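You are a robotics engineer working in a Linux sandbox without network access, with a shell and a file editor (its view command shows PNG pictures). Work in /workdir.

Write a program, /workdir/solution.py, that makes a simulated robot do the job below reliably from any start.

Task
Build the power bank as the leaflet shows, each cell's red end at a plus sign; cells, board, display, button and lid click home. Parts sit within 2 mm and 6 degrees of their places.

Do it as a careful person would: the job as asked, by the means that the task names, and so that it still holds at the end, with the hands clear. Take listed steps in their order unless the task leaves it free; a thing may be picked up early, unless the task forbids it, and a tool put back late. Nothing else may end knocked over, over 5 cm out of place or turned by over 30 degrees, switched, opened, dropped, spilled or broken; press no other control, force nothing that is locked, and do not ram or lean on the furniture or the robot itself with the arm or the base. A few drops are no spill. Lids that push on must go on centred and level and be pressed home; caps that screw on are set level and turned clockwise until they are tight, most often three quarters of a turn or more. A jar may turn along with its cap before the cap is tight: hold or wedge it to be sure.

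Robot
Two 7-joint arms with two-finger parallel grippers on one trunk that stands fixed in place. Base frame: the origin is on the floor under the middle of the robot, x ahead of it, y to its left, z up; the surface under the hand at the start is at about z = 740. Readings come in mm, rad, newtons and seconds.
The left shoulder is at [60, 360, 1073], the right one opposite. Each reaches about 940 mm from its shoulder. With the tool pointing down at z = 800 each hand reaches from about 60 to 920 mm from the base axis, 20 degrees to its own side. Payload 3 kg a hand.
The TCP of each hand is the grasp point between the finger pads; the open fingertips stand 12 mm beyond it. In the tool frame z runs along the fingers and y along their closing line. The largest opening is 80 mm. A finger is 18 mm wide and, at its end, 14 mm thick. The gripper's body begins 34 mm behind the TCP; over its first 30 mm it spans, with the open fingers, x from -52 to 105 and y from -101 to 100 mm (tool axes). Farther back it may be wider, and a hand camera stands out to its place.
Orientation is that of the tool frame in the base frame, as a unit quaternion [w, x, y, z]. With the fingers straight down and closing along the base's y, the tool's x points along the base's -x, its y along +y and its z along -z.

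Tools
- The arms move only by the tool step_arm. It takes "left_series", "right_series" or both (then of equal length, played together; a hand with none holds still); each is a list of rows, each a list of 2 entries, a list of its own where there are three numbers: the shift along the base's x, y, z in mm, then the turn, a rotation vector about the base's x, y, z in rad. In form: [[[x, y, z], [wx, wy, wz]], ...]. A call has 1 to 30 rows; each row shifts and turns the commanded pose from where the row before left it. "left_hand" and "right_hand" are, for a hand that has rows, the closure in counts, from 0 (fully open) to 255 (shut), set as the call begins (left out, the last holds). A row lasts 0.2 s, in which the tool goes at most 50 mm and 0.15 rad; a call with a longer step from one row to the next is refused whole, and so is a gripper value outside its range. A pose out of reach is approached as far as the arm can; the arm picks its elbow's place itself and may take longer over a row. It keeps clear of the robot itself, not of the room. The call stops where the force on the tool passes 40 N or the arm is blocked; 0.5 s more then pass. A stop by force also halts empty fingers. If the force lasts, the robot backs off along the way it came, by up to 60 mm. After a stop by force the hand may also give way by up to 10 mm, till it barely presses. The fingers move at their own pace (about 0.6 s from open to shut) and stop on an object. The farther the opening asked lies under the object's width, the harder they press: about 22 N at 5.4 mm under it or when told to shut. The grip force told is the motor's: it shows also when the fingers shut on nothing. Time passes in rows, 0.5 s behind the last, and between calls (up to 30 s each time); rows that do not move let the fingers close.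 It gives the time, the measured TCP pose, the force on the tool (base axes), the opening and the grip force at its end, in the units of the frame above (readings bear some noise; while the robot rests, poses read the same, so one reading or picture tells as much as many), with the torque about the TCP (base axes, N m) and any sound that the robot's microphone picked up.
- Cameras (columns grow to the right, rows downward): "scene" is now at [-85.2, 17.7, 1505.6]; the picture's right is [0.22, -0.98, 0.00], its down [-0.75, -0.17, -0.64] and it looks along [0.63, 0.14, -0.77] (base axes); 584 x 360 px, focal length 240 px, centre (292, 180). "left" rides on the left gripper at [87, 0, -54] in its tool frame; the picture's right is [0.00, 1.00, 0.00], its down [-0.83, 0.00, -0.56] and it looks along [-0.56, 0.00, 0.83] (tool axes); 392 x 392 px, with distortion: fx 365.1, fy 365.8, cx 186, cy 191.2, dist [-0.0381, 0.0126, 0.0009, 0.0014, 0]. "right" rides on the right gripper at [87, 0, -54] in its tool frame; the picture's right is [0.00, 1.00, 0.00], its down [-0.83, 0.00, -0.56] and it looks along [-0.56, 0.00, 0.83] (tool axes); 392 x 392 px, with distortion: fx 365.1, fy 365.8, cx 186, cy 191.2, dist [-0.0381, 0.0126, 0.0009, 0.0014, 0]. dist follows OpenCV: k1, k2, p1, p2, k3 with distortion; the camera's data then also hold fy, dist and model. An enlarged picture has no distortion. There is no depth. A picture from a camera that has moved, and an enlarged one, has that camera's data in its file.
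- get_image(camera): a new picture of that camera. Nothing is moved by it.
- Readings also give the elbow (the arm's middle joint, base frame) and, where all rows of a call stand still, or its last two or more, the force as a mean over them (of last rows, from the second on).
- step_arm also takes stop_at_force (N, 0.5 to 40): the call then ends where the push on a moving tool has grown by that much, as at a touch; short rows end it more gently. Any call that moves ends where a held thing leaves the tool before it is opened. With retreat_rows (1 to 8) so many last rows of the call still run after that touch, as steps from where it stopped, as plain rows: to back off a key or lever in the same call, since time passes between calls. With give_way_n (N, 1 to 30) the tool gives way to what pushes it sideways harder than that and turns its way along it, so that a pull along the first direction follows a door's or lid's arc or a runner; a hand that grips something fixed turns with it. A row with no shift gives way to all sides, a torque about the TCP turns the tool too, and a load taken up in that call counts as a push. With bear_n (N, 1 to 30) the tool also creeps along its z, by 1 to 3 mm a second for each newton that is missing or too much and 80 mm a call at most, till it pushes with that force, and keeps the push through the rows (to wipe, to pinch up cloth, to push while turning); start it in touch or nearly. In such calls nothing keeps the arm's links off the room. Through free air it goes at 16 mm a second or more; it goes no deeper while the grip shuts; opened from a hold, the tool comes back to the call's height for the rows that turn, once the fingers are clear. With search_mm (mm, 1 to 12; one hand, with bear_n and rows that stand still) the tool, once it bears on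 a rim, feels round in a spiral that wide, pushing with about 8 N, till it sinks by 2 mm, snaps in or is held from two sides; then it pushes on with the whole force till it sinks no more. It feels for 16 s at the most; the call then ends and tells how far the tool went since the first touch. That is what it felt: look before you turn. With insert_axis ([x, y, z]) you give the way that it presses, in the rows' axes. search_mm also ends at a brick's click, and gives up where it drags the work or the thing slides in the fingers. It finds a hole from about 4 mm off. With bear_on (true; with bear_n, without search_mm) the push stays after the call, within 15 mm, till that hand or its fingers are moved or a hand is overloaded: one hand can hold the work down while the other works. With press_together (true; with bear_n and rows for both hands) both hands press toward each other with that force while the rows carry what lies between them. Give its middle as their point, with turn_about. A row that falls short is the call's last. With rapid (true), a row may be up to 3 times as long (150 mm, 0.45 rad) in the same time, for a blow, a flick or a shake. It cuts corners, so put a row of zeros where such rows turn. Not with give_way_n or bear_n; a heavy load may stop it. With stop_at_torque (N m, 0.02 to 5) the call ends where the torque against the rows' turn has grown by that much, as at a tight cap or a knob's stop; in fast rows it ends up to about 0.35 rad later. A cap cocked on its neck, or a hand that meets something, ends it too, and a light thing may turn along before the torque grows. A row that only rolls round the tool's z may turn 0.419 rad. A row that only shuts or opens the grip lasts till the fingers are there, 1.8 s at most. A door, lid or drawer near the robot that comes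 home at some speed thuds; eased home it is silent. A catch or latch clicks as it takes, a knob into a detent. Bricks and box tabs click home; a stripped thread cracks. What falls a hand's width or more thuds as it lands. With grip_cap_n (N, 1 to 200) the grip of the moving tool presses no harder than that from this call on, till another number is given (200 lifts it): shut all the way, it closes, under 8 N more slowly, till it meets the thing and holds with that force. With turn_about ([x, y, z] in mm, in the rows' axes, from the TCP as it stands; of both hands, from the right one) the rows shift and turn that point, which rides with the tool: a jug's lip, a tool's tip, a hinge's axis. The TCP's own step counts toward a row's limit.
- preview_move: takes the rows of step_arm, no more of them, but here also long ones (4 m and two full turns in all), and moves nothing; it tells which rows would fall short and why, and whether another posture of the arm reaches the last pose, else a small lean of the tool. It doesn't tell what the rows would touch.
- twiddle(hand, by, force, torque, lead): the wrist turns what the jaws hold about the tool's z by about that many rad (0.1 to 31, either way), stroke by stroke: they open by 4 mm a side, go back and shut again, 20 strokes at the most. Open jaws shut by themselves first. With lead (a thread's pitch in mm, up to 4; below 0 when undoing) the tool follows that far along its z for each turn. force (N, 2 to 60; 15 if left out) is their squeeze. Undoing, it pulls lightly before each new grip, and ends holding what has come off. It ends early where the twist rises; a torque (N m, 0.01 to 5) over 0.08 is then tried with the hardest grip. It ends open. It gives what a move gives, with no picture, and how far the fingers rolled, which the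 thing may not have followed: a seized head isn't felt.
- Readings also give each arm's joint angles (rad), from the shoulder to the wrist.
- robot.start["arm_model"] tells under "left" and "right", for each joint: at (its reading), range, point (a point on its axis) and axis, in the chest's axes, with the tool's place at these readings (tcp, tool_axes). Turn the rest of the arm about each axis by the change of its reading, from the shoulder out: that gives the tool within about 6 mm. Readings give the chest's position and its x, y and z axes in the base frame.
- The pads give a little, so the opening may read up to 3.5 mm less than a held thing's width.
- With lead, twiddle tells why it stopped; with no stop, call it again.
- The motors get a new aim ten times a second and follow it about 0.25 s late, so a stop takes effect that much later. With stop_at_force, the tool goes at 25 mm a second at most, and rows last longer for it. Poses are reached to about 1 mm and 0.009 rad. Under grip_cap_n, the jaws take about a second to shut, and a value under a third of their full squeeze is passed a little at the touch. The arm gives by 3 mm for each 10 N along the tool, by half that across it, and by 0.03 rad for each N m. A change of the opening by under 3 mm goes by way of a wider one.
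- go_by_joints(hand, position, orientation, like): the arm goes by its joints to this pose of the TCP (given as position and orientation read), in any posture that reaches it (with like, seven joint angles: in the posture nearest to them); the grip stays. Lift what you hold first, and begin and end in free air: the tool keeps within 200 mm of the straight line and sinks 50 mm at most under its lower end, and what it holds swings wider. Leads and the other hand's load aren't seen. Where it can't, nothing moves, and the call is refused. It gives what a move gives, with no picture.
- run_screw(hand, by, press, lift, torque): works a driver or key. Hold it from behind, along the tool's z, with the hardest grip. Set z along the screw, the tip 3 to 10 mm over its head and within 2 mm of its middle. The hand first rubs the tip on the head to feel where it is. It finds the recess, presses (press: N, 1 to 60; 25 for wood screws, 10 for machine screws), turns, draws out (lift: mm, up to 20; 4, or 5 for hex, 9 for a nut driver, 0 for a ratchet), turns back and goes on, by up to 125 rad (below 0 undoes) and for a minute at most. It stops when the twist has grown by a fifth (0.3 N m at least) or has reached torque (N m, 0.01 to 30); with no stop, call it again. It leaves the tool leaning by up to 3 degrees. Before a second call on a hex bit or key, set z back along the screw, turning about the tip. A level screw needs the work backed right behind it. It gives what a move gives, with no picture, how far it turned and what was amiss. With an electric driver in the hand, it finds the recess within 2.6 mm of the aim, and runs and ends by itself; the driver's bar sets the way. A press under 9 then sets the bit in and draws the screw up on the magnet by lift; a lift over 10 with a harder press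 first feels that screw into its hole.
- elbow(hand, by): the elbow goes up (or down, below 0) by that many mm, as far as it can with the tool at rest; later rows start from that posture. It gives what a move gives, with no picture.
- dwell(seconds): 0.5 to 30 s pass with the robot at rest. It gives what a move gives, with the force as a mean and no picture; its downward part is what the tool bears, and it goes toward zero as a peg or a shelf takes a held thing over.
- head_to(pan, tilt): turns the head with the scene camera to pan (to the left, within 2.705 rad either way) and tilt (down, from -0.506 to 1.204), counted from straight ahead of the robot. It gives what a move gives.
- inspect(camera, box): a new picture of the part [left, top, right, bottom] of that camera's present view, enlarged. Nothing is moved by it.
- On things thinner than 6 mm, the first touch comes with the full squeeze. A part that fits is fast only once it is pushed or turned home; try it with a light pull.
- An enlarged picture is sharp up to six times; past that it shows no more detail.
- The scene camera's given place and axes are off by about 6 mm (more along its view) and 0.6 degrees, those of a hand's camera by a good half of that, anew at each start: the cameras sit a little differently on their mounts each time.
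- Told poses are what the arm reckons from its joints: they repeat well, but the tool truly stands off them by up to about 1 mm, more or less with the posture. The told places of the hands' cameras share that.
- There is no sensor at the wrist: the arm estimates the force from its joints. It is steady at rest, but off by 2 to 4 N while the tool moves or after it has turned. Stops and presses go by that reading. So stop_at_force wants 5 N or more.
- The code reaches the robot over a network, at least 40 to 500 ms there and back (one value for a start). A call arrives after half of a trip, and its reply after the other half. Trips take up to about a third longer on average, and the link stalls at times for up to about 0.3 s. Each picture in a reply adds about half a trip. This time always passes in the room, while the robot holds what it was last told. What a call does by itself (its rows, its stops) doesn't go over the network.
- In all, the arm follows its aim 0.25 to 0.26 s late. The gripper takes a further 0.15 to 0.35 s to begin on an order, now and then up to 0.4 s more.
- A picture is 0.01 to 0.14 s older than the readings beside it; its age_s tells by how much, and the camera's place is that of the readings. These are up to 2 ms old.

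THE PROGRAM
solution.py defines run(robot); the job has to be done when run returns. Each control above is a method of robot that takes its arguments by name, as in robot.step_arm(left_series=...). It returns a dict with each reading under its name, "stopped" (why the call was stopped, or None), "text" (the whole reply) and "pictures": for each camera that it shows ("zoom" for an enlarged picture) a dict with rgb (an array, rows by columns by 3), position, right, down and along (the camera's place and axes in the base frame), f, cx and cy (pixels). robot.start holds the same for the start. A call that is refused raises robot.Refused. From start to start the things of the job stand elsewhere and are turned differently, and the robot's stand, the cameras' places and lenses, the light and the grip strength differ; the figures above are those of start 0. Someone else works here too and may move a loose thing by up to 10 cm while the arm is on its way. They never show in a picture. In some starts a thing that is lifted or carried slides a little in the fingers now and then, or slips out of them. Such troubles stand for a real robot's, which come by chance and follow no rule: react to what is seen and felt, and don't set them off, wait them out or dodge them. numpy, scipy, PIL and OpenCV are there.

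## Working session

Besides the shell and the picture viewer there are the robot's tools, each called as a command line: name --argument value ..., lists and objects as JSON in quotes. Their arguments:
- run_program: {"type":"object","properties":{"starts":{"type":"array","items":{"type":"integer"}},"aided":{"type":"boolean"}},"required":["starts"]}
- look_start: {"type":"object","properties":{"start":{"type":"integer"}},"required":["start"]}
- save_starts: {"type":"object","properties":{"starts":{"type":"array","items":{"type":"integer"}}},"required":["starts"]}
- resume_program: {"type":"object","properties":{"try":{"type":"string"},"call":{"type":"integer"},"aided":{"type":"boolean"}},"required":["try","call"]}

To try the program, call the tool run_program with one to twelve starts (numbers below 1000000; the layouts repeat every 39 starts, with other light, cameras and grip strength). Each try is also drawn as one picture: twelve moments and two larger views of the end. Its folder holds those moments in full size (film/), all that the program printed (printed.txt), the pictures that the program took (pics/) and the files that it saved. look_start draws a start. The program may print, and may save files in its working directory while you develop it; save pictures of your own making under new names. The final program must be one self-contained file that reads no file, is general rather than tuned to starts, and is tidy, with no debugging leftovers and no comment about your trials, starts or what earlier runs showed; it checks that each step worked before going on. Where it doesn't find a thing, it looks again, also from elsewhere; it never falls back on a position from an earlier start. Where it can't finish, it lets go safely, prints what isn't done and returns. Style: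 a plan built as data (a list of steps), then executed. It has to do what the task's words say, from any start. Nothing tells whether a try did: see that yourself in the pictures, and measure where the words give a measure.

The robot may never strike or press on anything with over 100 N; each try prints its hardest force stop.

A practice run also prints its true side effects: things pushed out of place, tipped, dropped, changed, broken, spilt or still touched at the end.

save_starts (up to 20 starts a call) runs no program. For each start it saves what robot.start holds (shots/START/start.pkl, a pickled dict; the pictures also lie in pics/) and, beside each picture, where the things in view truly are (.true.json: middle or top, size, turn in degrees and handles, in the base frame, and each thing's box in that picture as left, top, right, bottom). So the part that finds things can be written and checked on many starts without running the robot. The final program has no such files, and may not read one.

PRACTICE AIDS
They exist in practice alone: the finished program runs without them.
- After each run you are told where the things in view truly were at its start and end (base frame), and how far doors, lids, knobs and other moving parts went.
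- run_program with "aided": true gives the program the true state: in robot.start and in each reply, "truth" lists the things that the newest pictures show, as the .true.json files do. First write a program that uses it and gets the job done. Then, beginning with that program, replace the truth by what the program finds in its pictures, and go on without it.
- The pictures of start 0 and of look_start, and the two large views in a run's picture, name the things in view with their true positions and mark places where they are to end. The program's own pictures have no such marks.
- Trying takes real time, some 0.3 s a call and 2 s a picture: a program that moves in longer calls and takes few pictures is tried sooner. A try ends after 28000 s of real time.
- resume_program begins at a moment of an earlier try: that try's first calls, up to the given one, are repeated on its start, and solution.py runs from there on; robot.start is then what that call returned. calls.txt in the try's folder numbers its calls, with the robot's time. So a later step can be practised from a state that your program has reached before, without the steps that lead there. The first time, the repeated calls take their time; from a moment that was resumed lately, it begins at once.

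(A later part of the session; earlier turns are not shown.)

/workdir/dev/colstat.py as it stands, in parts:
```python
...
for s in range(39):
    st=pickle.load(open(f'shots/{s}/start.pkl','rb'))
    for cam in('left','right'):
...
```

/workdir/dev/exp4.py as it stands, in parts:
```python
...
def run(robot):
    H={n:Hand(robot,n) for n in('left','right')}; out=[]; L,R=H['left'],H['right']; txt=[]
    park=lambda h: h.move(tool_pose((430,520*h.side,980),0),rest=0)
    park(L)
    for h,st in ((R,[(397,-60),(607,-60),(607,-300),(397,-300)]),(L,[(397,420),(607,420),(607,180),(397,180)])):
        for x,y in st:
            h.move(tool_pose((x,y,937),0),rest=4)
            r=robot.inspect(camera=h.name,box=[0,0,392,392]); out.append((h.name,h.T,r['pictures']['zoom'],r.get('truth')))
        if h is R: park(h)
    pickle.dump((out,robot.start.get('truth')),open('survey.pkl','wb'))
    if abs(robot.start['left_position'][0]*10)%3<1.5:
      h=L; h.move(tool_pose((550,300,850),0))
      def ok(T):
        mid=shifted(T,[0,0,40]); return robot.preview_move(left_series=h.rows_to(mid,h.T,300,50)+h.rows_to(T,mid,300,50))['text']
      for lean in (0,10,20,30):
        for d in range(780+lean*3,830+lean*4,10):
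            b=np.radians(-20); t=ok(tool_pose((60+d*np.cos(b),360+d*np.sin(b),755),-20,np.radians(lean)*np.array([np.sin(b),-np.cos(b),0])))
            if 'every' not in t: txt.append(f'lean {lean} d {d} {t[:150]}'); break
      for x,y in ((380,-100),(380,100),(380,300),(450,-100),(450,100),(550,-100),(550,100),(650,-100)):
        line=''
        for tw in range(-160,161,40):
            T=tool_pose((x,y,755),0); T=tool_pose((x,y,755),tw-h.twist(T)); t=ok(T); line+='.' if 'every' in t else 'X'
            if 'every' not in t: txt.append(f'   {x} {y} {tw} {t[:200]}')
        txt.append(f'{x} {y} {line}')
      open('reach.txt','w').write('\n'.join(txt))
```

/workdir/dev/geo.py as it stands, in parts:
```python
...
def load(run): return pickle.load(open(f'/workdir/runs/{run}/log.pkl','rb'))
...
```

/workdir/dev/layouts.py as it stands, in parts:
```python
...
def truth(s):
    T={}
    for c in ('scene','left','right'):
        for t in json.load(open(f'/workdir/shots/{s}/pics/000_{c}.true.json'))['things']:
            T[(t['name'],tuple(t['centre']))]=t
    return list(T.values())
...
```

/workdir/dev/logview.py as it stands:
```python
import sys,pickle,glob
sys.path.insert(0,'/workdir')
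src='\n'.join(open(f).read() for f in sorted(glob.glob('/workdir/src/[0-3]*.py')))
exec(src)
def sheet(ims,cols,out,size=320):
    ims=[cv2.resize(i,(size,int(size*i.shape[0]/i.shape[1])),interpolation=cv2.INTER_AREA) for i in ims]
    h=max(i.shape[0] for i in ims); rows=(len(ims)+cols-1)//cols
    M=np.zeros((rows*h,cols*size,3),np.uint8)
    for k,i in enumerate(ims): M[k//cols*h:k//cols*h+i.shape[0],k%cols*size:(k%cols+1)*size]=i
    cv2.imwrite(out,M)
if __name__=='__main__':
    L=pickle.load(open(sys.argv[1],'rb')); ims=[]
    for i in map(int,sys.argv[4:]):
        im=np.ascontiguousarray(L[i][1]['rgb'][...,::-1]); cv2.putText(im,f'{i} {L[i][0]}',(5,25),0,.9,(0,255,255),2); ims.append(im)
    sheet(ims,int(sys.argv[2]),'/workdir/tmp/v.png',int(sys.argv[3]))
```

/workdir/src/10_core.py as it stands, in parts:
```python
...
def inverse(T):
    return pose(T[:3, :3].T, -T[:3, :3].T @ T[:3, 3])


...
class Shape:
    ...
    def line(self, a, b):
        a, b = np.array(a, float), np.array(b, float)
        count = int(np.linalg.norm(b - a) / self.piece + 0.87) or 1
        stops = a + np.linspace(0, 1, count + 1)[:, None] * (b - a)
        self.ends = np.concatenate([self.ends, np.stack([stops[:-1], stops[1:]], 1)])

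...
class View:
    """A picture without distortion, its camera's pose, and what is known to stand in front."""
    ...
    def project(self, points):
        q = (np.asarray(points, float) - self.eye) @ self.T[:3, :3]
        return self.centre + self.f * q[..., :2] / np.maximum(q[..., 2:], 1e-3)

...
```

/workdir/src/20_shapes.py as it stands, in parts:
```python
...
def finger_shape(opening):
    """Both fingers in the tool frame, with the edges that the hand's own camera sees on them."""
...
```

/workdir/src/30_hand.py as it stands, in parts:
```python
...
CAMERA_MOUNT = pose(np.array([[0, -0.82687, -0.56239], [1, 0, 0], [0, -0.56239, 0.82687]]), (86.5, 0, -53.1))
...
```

run_program --starts '[51,55,65,68,71,39]' --aided true

```text
start 51: the program ran to its end; ended at 50 s after 104 calls; force stops 0; side effects: none; picture: runs/013_start51/film.png
truly, at the start (base frame, mm): power bank case middle [791.0, 79.0, 747.0], turned 127.0 degrees; contact bridge middle [771.0, -69.0, 752.0], turned -55.0 degrees; port plate middle [795.0, -103.0, 753.0], turned -55.0 degrees; torch plate middle [819.0, -138.0, 753.0], turned -55.0 degrees; round cell middle [592.0, 317.0, 753.0], turned -83.0 degrees; round cell middle [642.0, 322.0, 753.0], turned -83.0 degrees; round cell middle [692.0, 328.0, 753.0], turned -83.0 degrees; round cell middle [860.0, 298.0, 749.0], turned -55.0 degrees; charging board middle [560.0, -133.0, 747.0], turned 133.0 degrees; charge display middle [751.0, -171.0, 754.0], turned -55.0 degrees; button cap middle [679.0, -185.0, 756.0], turned -55.0 degrees; power bank lid middle [604.0, 101.0, 747.0], turned 38.0 degrees; cell board middle [667.0, 325.0, 746.0], turned -83.0 degrees; main board middle [625.0, -390.0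, 752.0], turned -90.0 degrees; torch lamp middle [688.0, -352.0, 754.0], turned -90.0 degrees; earpiece middle [688.0, -390.0, 753.0], turned -90.0 degrees
truly, at the end (base frame, mm): power bank case middle [791.0, 79.0, 747.0], turned 127.0 degrees; round cell middle [592.0, 317.0, 753.0], turned -83.0 degrees; round cell middle [642.0, 322.0, 753.0], turned -83.0 degrees; round cell middle [692.0, 328.0, 753.0], turned -83.0 degrees; round cell middle [860.0, 298.0, 749.0], turned -55.0 degrees; charging board middle [560.0, -133.0, 747.0], turned 133.0 degrees; power bank lid middle [604.0, 101.0, 747.0], turned 38.0 degrees; cell board middle [667.0, 325.0, 746.0], turned -83.0 degrees; back shell middle [625.0, -585.0, 745.0], turned -90.0 degrees; main board middle [625.0, -390.0, 752.0], turned -90.0 degrees; microphone middle [688.0, -430.0, 753.0], turned -90.0 degrees; earpiece middle [688.0, -390.0, 753.0], turned -90.0 degrees; torch lamp middle [688.0, -352.0, 754.0], turned -90.0 degrees; small parts board middle [710.0, -390.0, 745.0], turned -90.0 degrees; square camera middle [738.0, -430.0, 754.0], turned -90.0 degrees; vibration motor middle [738.0, -390.0, 754.0], turned -90.0 degrees

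start 55: the program ran to its end; ended at 51 s after 104 calls; force stops 1, the hardest at 40 N; side effects: none; picture: runs/013_start55/film.png
truly, at the start (base frame, mm): power bank case middle [679.0, 4.0, 747.0], turned 180.0 degrees; contact bridge middle [746.0, -173.0, 752.0], turned -122.0 degrees; port plate middle [723.0, -208.0, 753.0], turned -122.0 degrees; torch plate middle [701.0, -244.0, 753.0], turned -122.0 degrees; round cell middle [598.0, 156.0, 749.0], turned -62.0 degrees; round cell middle [747.0, 158.0, 752.0], turned 48.0 degrees; round cell middle [809.0, 288.0, 751.0], turned -121.0 degrees; round cell middle [879.0, 279.0, 752.0], turned 71.0 degrees; charging board middle [710.0, -374.0, 747.0], turned -65.0 degrees; charge display middle [644.0, -193.0, 754.0], turned -122.0 degrees; button cap middle [603.0, -132.0, 756.0], turned -122.0 degrees; power bank lid middle [523.0, 89.0, 747.0], turned 84.0 degrees; torch lamp middle [638.0, -452.0, 754.0], turned -90.0 degrees; fittings board middle [664.0, -171.0, 745.0], turned -122.0 degrees; round loudspeaker middle [688.0, -452.0, 754.0], turned -90.0 degrees; main board middle [575.0, -490.0, 752.0], turned -90.0 degrees
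truly, at the end (base frame, mm): power bank case middle [679.0, 4.0, 747.0], turned 180.0 degrees; round cell middle [598.0, 156.0, 749.0], turned -62.0 degrees; round cell middle [747.0, 158.0, 752.0], turned 48.0 degrees; round cell middle [809.0, 288.0, 751.0], turned -121.0 degrees; round cell middle [879.0, 279.0, 752.0], turned 71.0 degrees; charging board middle [710.0, -374.0, 747.0], turned -65.0 degrees; power bank lid middle [523.0, 89.0, 747.0], turned 84.0 degrees; main board middle [575.0, -490.0, 752.0], turned -90.0 degrees; cell board middle [792.0, 217.0, 746.0], turned -93.0 degrees; microphone middle [638.0, -530.0, 753.0], turned -90.0 degrees; earpiece middle [638.0, -490.0, 753.0], turned -90.0 degrees; torch lamp middle [638.0, -452.0, 754.0], turned -90.0 degrees; back shell middle [575.0, -685.0, 745.0], turned -90.0 degrees; small parts board middle [660.0, -490.0, 745.0], turned -90.0 degrees; square camera middle [688.0, -530.0, 754.0], turned -90.0 degrees; vibration motor middle [688.0, -490.0, 754.0], turned -90.0 degrees

start 65: the program ran to its end; ended at 26 s after 18 calls; force stops 0; side effects: none; picture: runs/013_start65/film.png
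truly, at the start (base frame, mm): power bank case middle [559.0, 49.0, 747.0], turned 15.0 degrees; contact bridge middle [592.0, -165.0, 752.0], turned -106.0 degrees; port plate middle [581.0, -205.0, 753.0], turned -106.0 degrees; torch plate middle [569.0, -245.0, 753.0], turned -106.0 degrees; round cell middle [471.0, 201.0, 753.0], turned 22.0 degrees; round cell middle [613.0, 362.0, 749.0], turned -172.0 degrees; round cell middle [632.0, 329.0, 749.0], turned -27.0 degrees; round cell middle [713.0, 109.0, 749.0], turned -95.0 degrees; charging board middle [594.0, -52.0, 747.0], turned -54.0 degrees; charge display middle [500.0, -213.0, 754.0], turned -106.0 degrees; power bank lid middle [739.0, -155.0, 747.0], turned -86.0 degrees; cell board middle [560.0, 250.0, 746.0], turned -90.0 degrees; fittings board middle [513.0, -186.0, 745.0], turned -106.0 degrees; round loudspeaker middle [588.0, -402.0, 754.0], turned -90.0 degrees; main board middle [475.0, -440.0, 752.0], turned -90.0 degrees; small parts board middle [560.0, -440.0, 745.0], turned -90.0 degrees
truly, at the end (base frame, mm): power bank case middle [559.0, 49.0, 747.0], turned 15.0 degrees; round cell middle [471.0, 201.0, 753.0], turned 22.0 degrees; round cell middle [613.0, 362.0, 749.0], turned -172.0 degrees; round cell middle [632.0, 329.0, 749.0], turned -27.0 degrees; round cell middle [713.0, 109.0, 749.0], turned -95.0 degrees; charging board middle [594.0, -52.0, 747.0], turned -54.0 degrees; power bank lid middle [739.0, -155.0, 747.0], turned -86.0 degrees; main board middle [475.0, -440.0, 752.0], turned -90.0 degrees; microphone middle [538.0, -480.0, 753.0], turned -90.0 degrees; cell board middle [560.0, 250.0, 746.0], turned -90.0 degrees; earpiece middle [538.0,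 -440.0, 753.0], turned -90.0 degrees; back shell middle [475.0, -635.0, 745.0], turned -90.0 degrees; torch lamp middle [538.0, -402.0, 754.0], turned -90.0 degrees; square camera middle [588.0, -480.0, 754.0], turned -90.0 degrees; small parts board middle [560.0, -440.0, 745.0], turned -90.0 degrees; vibration motor middle [588.0, -440.0, 754.0], turned -90.0 degrees

start 68: the program ran to its end; ended at 31 s after 18 calls; force stops 1, the hardest at 40 N; side effects: none; picture: runs/013_start68/film.png
truly, at the start (base frame, mm): power bank case middle [831.0, -56.0, 747.0], turned 93.0 degrees; contact bridge middle [808.0, -191.0, 752.0], turned -88.0 degrees; port plate middle [809.0, -233.0, 753.0], turned -88.0 degrees; torch plate middle [811.0, -275.0, 753.0], turned -88.0 degrees; round cell middle [631.0, 115.0, 749.0], turned -158.0 degrees; round cell middle [666.0, 308.0, 751.0], turned 119.0 degrees; round cell middle [795.0, 384.0, 749.0], turned -86.0 degrees; round cell middle [769.0, 179.0, 752.0], turned 76.0 degrees; charging board middle [716.0, -48.0, 747.0], turned 7.0 degrees; charge display middle [736.0, -266.0, 754.0], turned -88.0 degrees; button cap middle [667.0, -238.0, 756.0], turned -88.0 degrees; power bank lid middle [604.0, -18.0, 747.0], turned -53.0 degrees; main board middle [625.0, -440.0, 752.0], turned -90.0 degrees; torch lamp middle [688.0, -402.0, 754.0], turned -90.0 degrees; cell board middle [695.0, 240.0, 746.0], turned -85.0 degrees; earpiece middle [688.0, -440.0, 753.0], turned -90.0 degrees
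truly, at the end (base frame, mm): power bank case middle [831.0, -56.0, 747.0], turned 93.0 degrees; round cell middle [631.0, 115.0, 749.0], turned -158.0 degrees; round cell middle [666.0, 308.0, 751.0], turned 119.0 degrees; round cell middle [795.0, 384.0, 749.0], turned -86.0 degrees; round cell middle [769.0, 179.0, 752.0], turned 76.0 degrees; charging board middle [716.0, -48.0, 747.0], turned 7.0 degrees; power bank lid middle [604.0, -18.0, 747.0], turned -53.0 degrees; main board middle [625.0, -440.0, 752.0], turned -90.0 degrees; back shell middle [625.0, -635.0, 745.0], turned -90.0 degrees; microphone middle [688.0, -480.0, 753.0], turned -90.0 degrees; earpiece middle [688.0, -440.0, 753.0], turned -90.0 degrees; cell board middle [695.0, 240.0, 746.0], turned -85.0 degrees; torch lamp middle [688.0, -402.0, 754.0], turned -90.0 degrees; small parts board middle [710.0, -440.0, 745.0], turned -90.0 degrees; square camera middle [738.0, -480.0, 754.0], turned -90.0 degrees; vibration motor middle [738.0, -440.0, 754.0], turned -90.0 degrees

start 71: the program ran to its end; ended at 34 s after 104 calls; force stops 1, the hardest at 40 N; side effects: none; picture: runs/013_start71/film.png
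truly, at the start (base frame, mm): power bank case middle [703.0, 12.0, 747.0], turned 131.0 degrees; contact bridge middle [647.0, -206.0, 752.0], turned -90.0 degrees; port plate middle [647.0, -248.0, 753.0], turned -90.0 degrees; torch plate middle [648.0, -290.0, 753.0], turned -90.0 degrees; round cell middle [608.0, 324.0, 749.0], turned 146.0 degrees; round cell middle [635.0, 200.0, 753.0], turned -90.0 degrees; round cell middle [677.0, 316.0, 749.0], turned 2.0 degrees; round cell middle [821.0, 280.0, 749.0], turned -90.0 degrees; charging board middle [836.0, 24.0, 747.0], turned -2.0 degrees; charge display middle [573.0, -278.0, 754.0], turned -90.0 degrees; button cap middle [505.0, -248.0, 756.0], turned -90.0 degrees; power bank lid middle [523.0, -67.0, 747.0], turned 60.0 degrees; fittings board middle [577.0, -248.0, 745.0], turned -90.0 degrees; torch lamp middle [638.0, -452.0, 754.0], turned -90.0 degrees; cell board middle [660.0, 200.0, 746.0], turned -90.0 degrees; main board middle [575.0, -490.0, 752.0], turned -90.0 degrees
truly, at the end (base frame, mm): power bank case middle [703.0, 12.0, 747.0], turned 131.0 degrees; torch plate middle [648.0, -290.0, 753.0], turned -90.0 degrees; round cell middle [608.0, 324.0, 749.0], turned 146.0 degrees; round cell middle [635.0, 200.0, 753.0], turned -90.0 degrees; round cell middle [677.0, 316.0, 749.0], turned 2.0 degrees; round cell middle [821.0, 280.0, 749.0], turned -90.0 degrees; charging board middle [836.0, 24.0, 747.0], turned -2.0 degrees; power bank lid middle [523.0, -67.0, 747.0], turned 60.0 degrees; cell board middle [660.0, 200.0, 746.0], turned -90.0 degrees; main board middle [575.0, -490.0, 752.0], turned -90.0 degrees; microphone middle [638.0, -530.0, 753.0], turned -90.0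 degrees; earpiece middle [638.0, -490.0, 753.0], turned -90.0 degrees; torch lamp middle [638.0, -452.0, 754.0], turned -90.0 degrees; back shell middle [575.0, -685.0, 745.0], turned -90.0 degrees; small parts board middle [660.0, -490.0, 745.0], turned -90.0 degrees; square camera middle [688.0, -530.0, 754.0], turned -90.0 degrees

start 39: the program ran to its end; ended at 49 s after 104 calls; force stops 0; side effects: none; picture: runs/013_start39/film.png
truly, at the start (base frame, mm): power bank case middle [644.0, 148.0, 747.0], turned 173.0 degrees; contact bridge middle [571.0, -90.0, 752.0], turned -115.0 degrees; port plate middle [553.0, -128.0, 753.0], turned -115.0 degrees; torch plate middle [535.0, -166.0, 753.0], turned -115.0 degrees; round cell middle [473.0, 328.0, 749.0], turned 124.0 degrees; round cell middle [415.0, 346.0, 749.0], turned -165.0 degrees; round cell middle [663.0, 264.0, 752.0], turned -96.0 degrees; round cell middle [757.0, 325.0, 751.0], turned 179.0 degrees; charging board middle [467.0, 205.0, 760.0], turned 152.0 degrees; charge display middle [472.0, -123.0, 754.0], turned -115.0 degrees; power bank lid middle [455.0, 197.0, 747.0], turned -99.0 degrees; fittings board middle [490.0, -98.0, 745.0], turned -115.0 degrees; torch lamp middle [538.0, -302.0, 754.0], turned -90.0 degrees; round loudspeaker middle [588.0, -302.0, 754.0], turned -90.0 degrees; cell board middle [626.0, 329.0, 746.0], turned -96.0 degrees; vibration motor middle [588.0, -340.0, 754.0], turned -90.0 degrees
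truly, at the end (base frame, mm): power bank case middle [644.0, 148.0, 747.0], turned 173.0 degrees; round cell middle [473.0, 328.0, 749.0], turned 124.0 degrees; round cell middle [415.0, 346.0, 749.0], turned -165.0 degrees; round cell middle [663.0, 264.0, 752.0], turned -96.0 degrees; round cell middle [757.0, 325.0, 751.0], turned 179.0 degrees; charging board middle [467.0, 205.0, 760.0], turned 152.0 degrees; charge display middle [472.0, -123.0, 754.0], turned -115.0 degrees; power bank lid middle [455.0, 197.0, 747.0], turned -99.0 degrees; cell board middle [626.0, 329.0, 746.0], turned -96.0 degrees; back shell middle [475.0, -535.0, 745.0], turned -90.0 degrees; microphone middle [538.0, -380.0, 753.0], turned -90.0 degrees; main board middle [475.0, -340.0, 752.0], turned -90.0 degrees; earpiece middle [538.0, -340.0, 753.0], turned -90.0 degrees; square camera middle [588.0, -380.0, 754.0], turned -90.0 degrees; small parts board middle [560.0, -340.0, 745.0], turned -90.0 degrees; number keypad middle [570.0, -704.0, 754.0], turned -90.0 degrees
```

```bash
cd /workdir; for s in 55 68 71; do echo == $s; head -19 runs/013_start$s/calls.txt | cut -c1-220 | grep -n -i "step_arm" | head -4; grep -i -m3 "stop" runs/013_start$s/calls.txt | cut -c1-300; python3 -c "
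import pickle
o,t=pickle.load(open('runs/013_start$s/survey.pkl','rb')); print([x[1][:3,3].round().tolist() for x in o])"; done; cat runs/013_start39/reach.txt | cut -c1-230
```

```text
== 55
1:1 2.3 s step_arm
2:2 5.4 s step_arm
4:4 8.5 s step_arm
6:6 11.7 s step_arm
[[396.0, -59.0, 938.0], [608.0, -61.0, 937.0], [607.0, -299.0, 937.0], [397.0, -300.0, 936.0], [397.0, 420.0, 937.0], [607.0, 420.0, 936.0], [607.0, 180.0, 937.0], [397.0, 180.0, 937.0]]
== 68
1:1 2.8 s step_arm
2:2 6.0 s step_arm
4:4 9.2 s step_arm
6:6 12.7 s step_arm
[[397.0, -60.0, 937.0], [607.0, -60.0, 937.0], [607.0, -300.0, 938.0], [396.0, -300.0, 937.0], [396.0, 420.0, 937.0], [608.0, 420.0, 937.0], [606.0, 180.0, 937.0], [397.0, 181.0, 937.0]]
== 71
1:1 2.2 s step_arm
2:2 5.2 s step_arm
4:4 7.9 s step_arm
6:6 10.8 s step_arm
[[397.0, -60.0, 937.0], [608.0, -60.0, 937.0], [607.0, -299.0, 937.0], [397.0, -300.0, 936.0], [397.0, 420.0, 937.0], [607.0, 419.0, 936.0], [607.0, 180.0, 937.0], [397.0, 180.0, 937.0]]
lean 0 d 810 left hand would fall short: row 2, 3 (row 2: the arm is stretched; short by 6.0 mm and 0.0 rad; no clear posture reaches the last pose from here; it d
lean 10 d 840 left hand would fall short: row 2, 3 (row 2: the arm is stretched; short by 5.0 mm and 0.0 rad; no clear posture reaches the last pose from here)
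lean 20 d 860 left hand would fall short: row 3 (row 3: the arm is stretched; short by 10.0 mm and 0.0 rad; no clear posture reaches the last pose from here)
lean 30 d 880 left hand would fall short: row 3 (row 3: the arm is stretched; short by 11.0 mm and 0.0 rad; no clear posture reaches the last pose from here)
380 -100 .........
380 100 .........
380 300 .........
450 -100 .........
450 100 .........
550 -100 .........
550 100 .........
650 -100 .........
```

View /workdir/runs/013_start68/film.png

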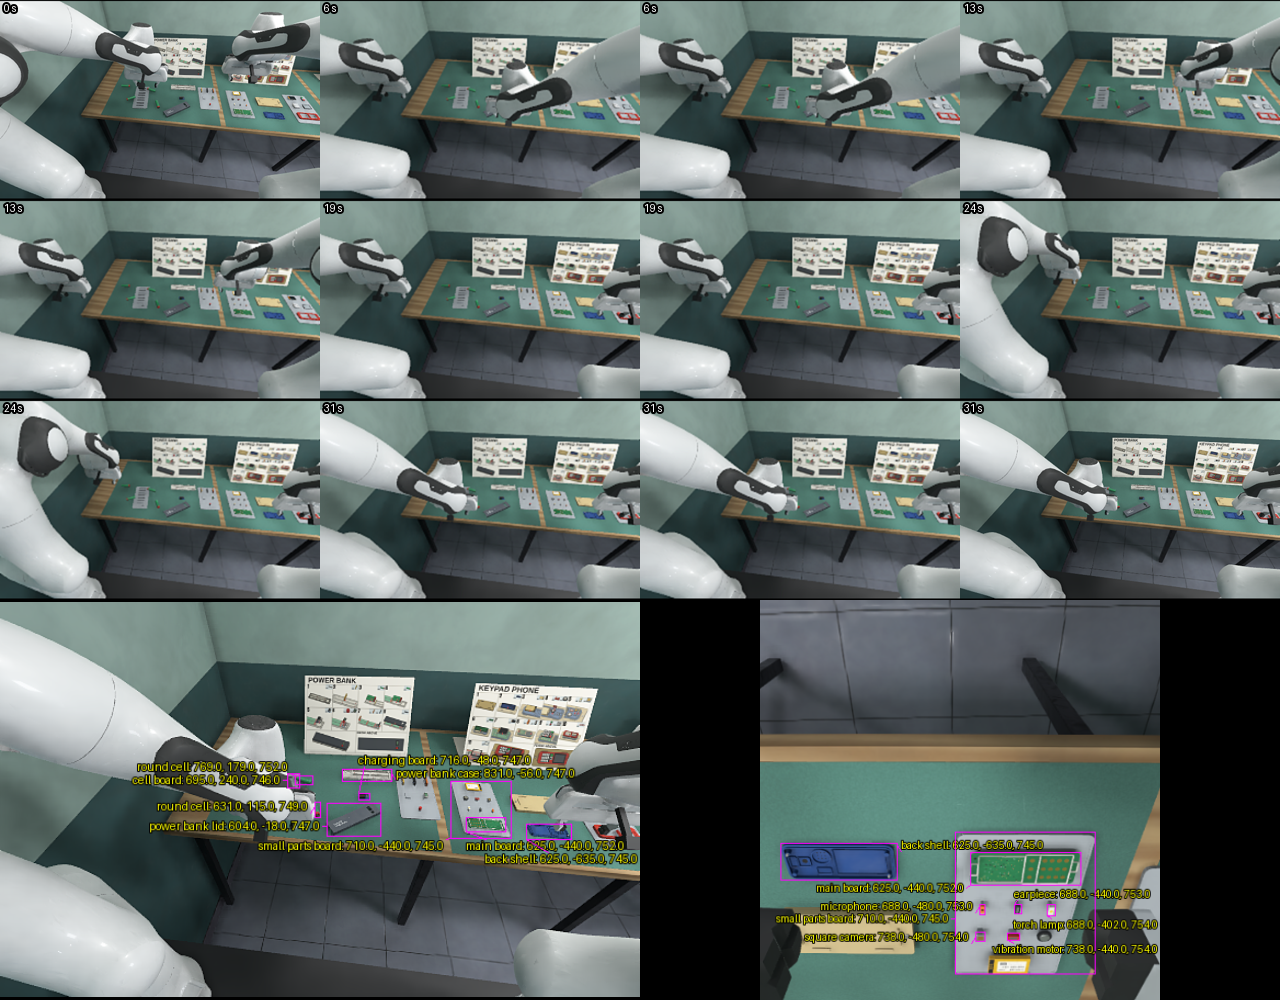

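```bash
cd /workdir; cat runs/013_start68/calls.txt | head -20 | tr '\n' ';'; python3 - <<'E'
import sys,json; sys.path.insert(0,'dev')
from logview import *
ims=[]
for s in (16,0):
    st=pickle.load(open(f'shots/{s}/start.pkl','rb')); v=View(st['pictures']['scene']); im=cv2.resize(v.rgb[...,::-1],None,fx=2,fy=2,interpolation=cv2.INTER_CUBIC)
    for y in range(500,901,100):
        for z,c in ((0,(0,255,255)),(740,(0,0,255))):
            p=np.int32(v.project([(x,y,z) for x in (300,1200)])*2); cv2.line(im,tuple(p[0]),tuple(p[1]),c,1); cv2.putText(im,str(y),tuple(p[0]),0,.4,c)
    ims.append(im[60:620,:640])
cv2.imwrite('tmp/v.png',np.hstack(ims))
from layouts import truth
import collections
R=collections.defaultdict(list)
for s in range(39):
    T=truth(s); b=[t for t in T if t['name']=='small parts board']; 
    R[b[0]['centre'][1] if b else None].append(max(t['centre'][1] for t in T if t['name']=='round cell'))
print({k:sorted(v) for k,v in R.items()})
E
```

```text
1 2.8 s step_arm;2 6.0 s step_arm;3 6.3 s inspect;4 9.2 s step_arm;5 9.5 s inspect;6 12.7 s step_arm;7 12.9 s inspect;8 16.0 s step_arm;9 16.3 s inspect;10 18.6 s step_arm;11 21.0 s step_arm;12 21.3 s inspect;13 24.2 s step_arm;14 24.4 s inspect;15 27.5 s step_arm;16 27.8 s inspect;17 30.7 s step_arm;18 30.9 s inspect;{-340.0: [346.0, 461.0], None: [217.0, 242.0, 265.0, 288.0, 290.0, 295.0, 297.0, 303.0, 304.0, 305.0, 306.0, 312.0, 312.0, 314.0, 324.0, 328.0, 339.0, 346.0, 349.0, 357.0, 373.0, 375.0, 382.0, 384.0, 384.0, 392.0, 392.0, 396.0, 408.0, 440.0, 453.0, 463.0, 519.0], -440.0: [320.0, 356.0, 362.0], -390.0: [370.0]}
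```

View /workdir/tmp/v.png

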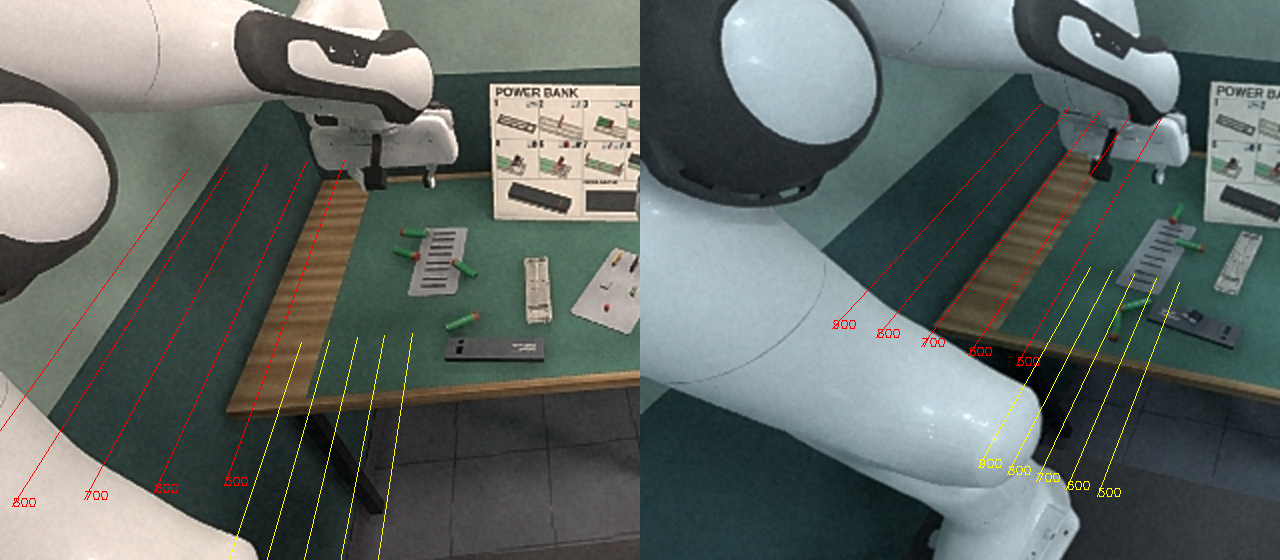

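```bash
cd /workdir
cat > dev/sv.py <<'E'
import sys,json; sys.path.insert(0,'/workdir/dev')
from logview import *
def survey(path):
    o,t0=pickle.load(open(path,'rb')); views=[]; tr={}
    for n,T,p,t in o:
        v=View(p); v.tool=v.told@inverse(CAMERA_MOUNT); v.hiders=[(finger_shape(80),v.tool)]; v.hand=n; views.append(v)
        for x in (t or []): tr[(x['name'],tuple(x['centre']))]=x
    return views,list(tr.values())
if __name__=='__main__':
    ims=[]
    for s in sys.argv[1:]:
        V,tr=survey(f'runs/013_start{s}/survey.pkl'); ims+=[V[i].rgb[::-1,::-1,::-1].copy() for i in (5,6,1,2,4,7,0,3)]
    sheet(ims,4,'tmp/v.png',392)
E
python3 dev/sv.py 65
```

```text
(no output)
```

View /workdir/tmp/v.png

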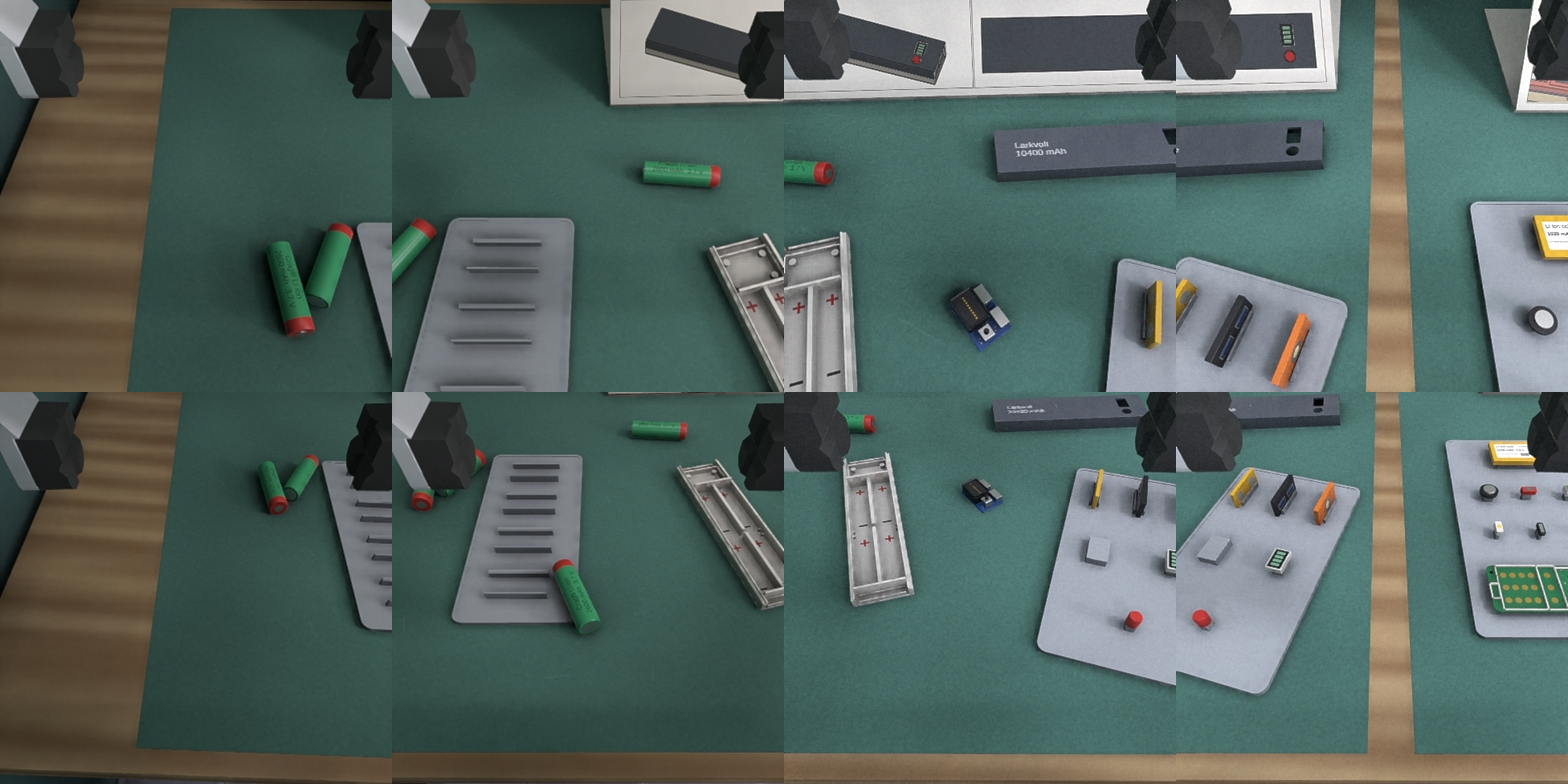

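```bash
cd /workdir; cat > dev/paint_try.py <<'E'
import sys; sys.path.insert(0,'/workdir/dev')
from sv import *
PAINTS = {
    "mat": (0.0, 0.0, 0.15, -1.3, 0.8),
    "wood": (0.8, -0.33, 0.2, -0.8, 0.8),
    "green": (-0.42, -0.28, 0.26, -1.0, 0.8),
    "red": (1.35, 0.0, 0.45, -1.2, 0.7),
    "yellow": (0.58, -0.75, 0.3, -0.7, 0.9),
    "orange": (0.95, -0.52, 0.22, -0.6, 0.9),
    "blue": (0.05, 0.47, 0.22, -1.2, 0.4),
    "cream": (0.42, 0.03, 0.07, -0.3, 1.2),
    "light": (0.35, 0.1, 0.14, 0.2, 1.2),
    "dark": (0.33, 0.16, 0.14, -1.5, 0.15),
    "black": (0.33, 0.14, 0.22, -2.5, -0.45),
}
def paints(view):
    logs=np.log(view.smooth+4); tone=np.dstack([logs[...,0]-logs[...,1],logs[...,2]-logs[...,1],logs.mean(2)])
    mat=np.array([-.4,-.1,0])
    for radius in (.25,.1,.07):
        near=(np.linalg.norm(tone[...,:2]-mat[:2],axis=2)<radius)&(tone[...,2]>3.4); mat=np.median(tone[near],0)
    tone=tone-mat; view.tone=tone
    return {n:np.exp(-.7*(np.hypot(tone[...,0]-u,tone[...,1]-v)/t)**4)*np.clip(np.minimum(tone[...,2]-lo,hi-tone[...,2])/.15+.5,0,1) for n,(u,v,t,lo,hi) in PAINTS.items()}
COL=dict(mat=(60,80,40),wood=(40,90,140),green=(0,255,0),red=(0,0,255),yellow=(0,255,255),orange=(0,140,255),blue=(255,80,0),light=(170,170,170),dark=(130,0,130),cream=(255,255,255),black=(255,0,255))
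if __name__=='__main__':
  ims=[]
  for s,idx in ((65,(6,1,2,3)),(51,(6,1,2,3)),(55,(6,1,2,0))):
    V,tr=survey(f'runs/013_start{s}/survey.pkl')
    for i in idx:
        P=paints(V[i]); im=np.zeros((392,392,3),np.float32)
        for n,c in COL.items(): im=im*(1-P[n][...,None])+P[n][...,None]*c
        ims.append(np.uint8(im[::-1,::-1]).copy())
  sheet(ims,4,'tmp/v.png',392)
E
python3 dev/paint_try.py
```

```text
(no output)
```

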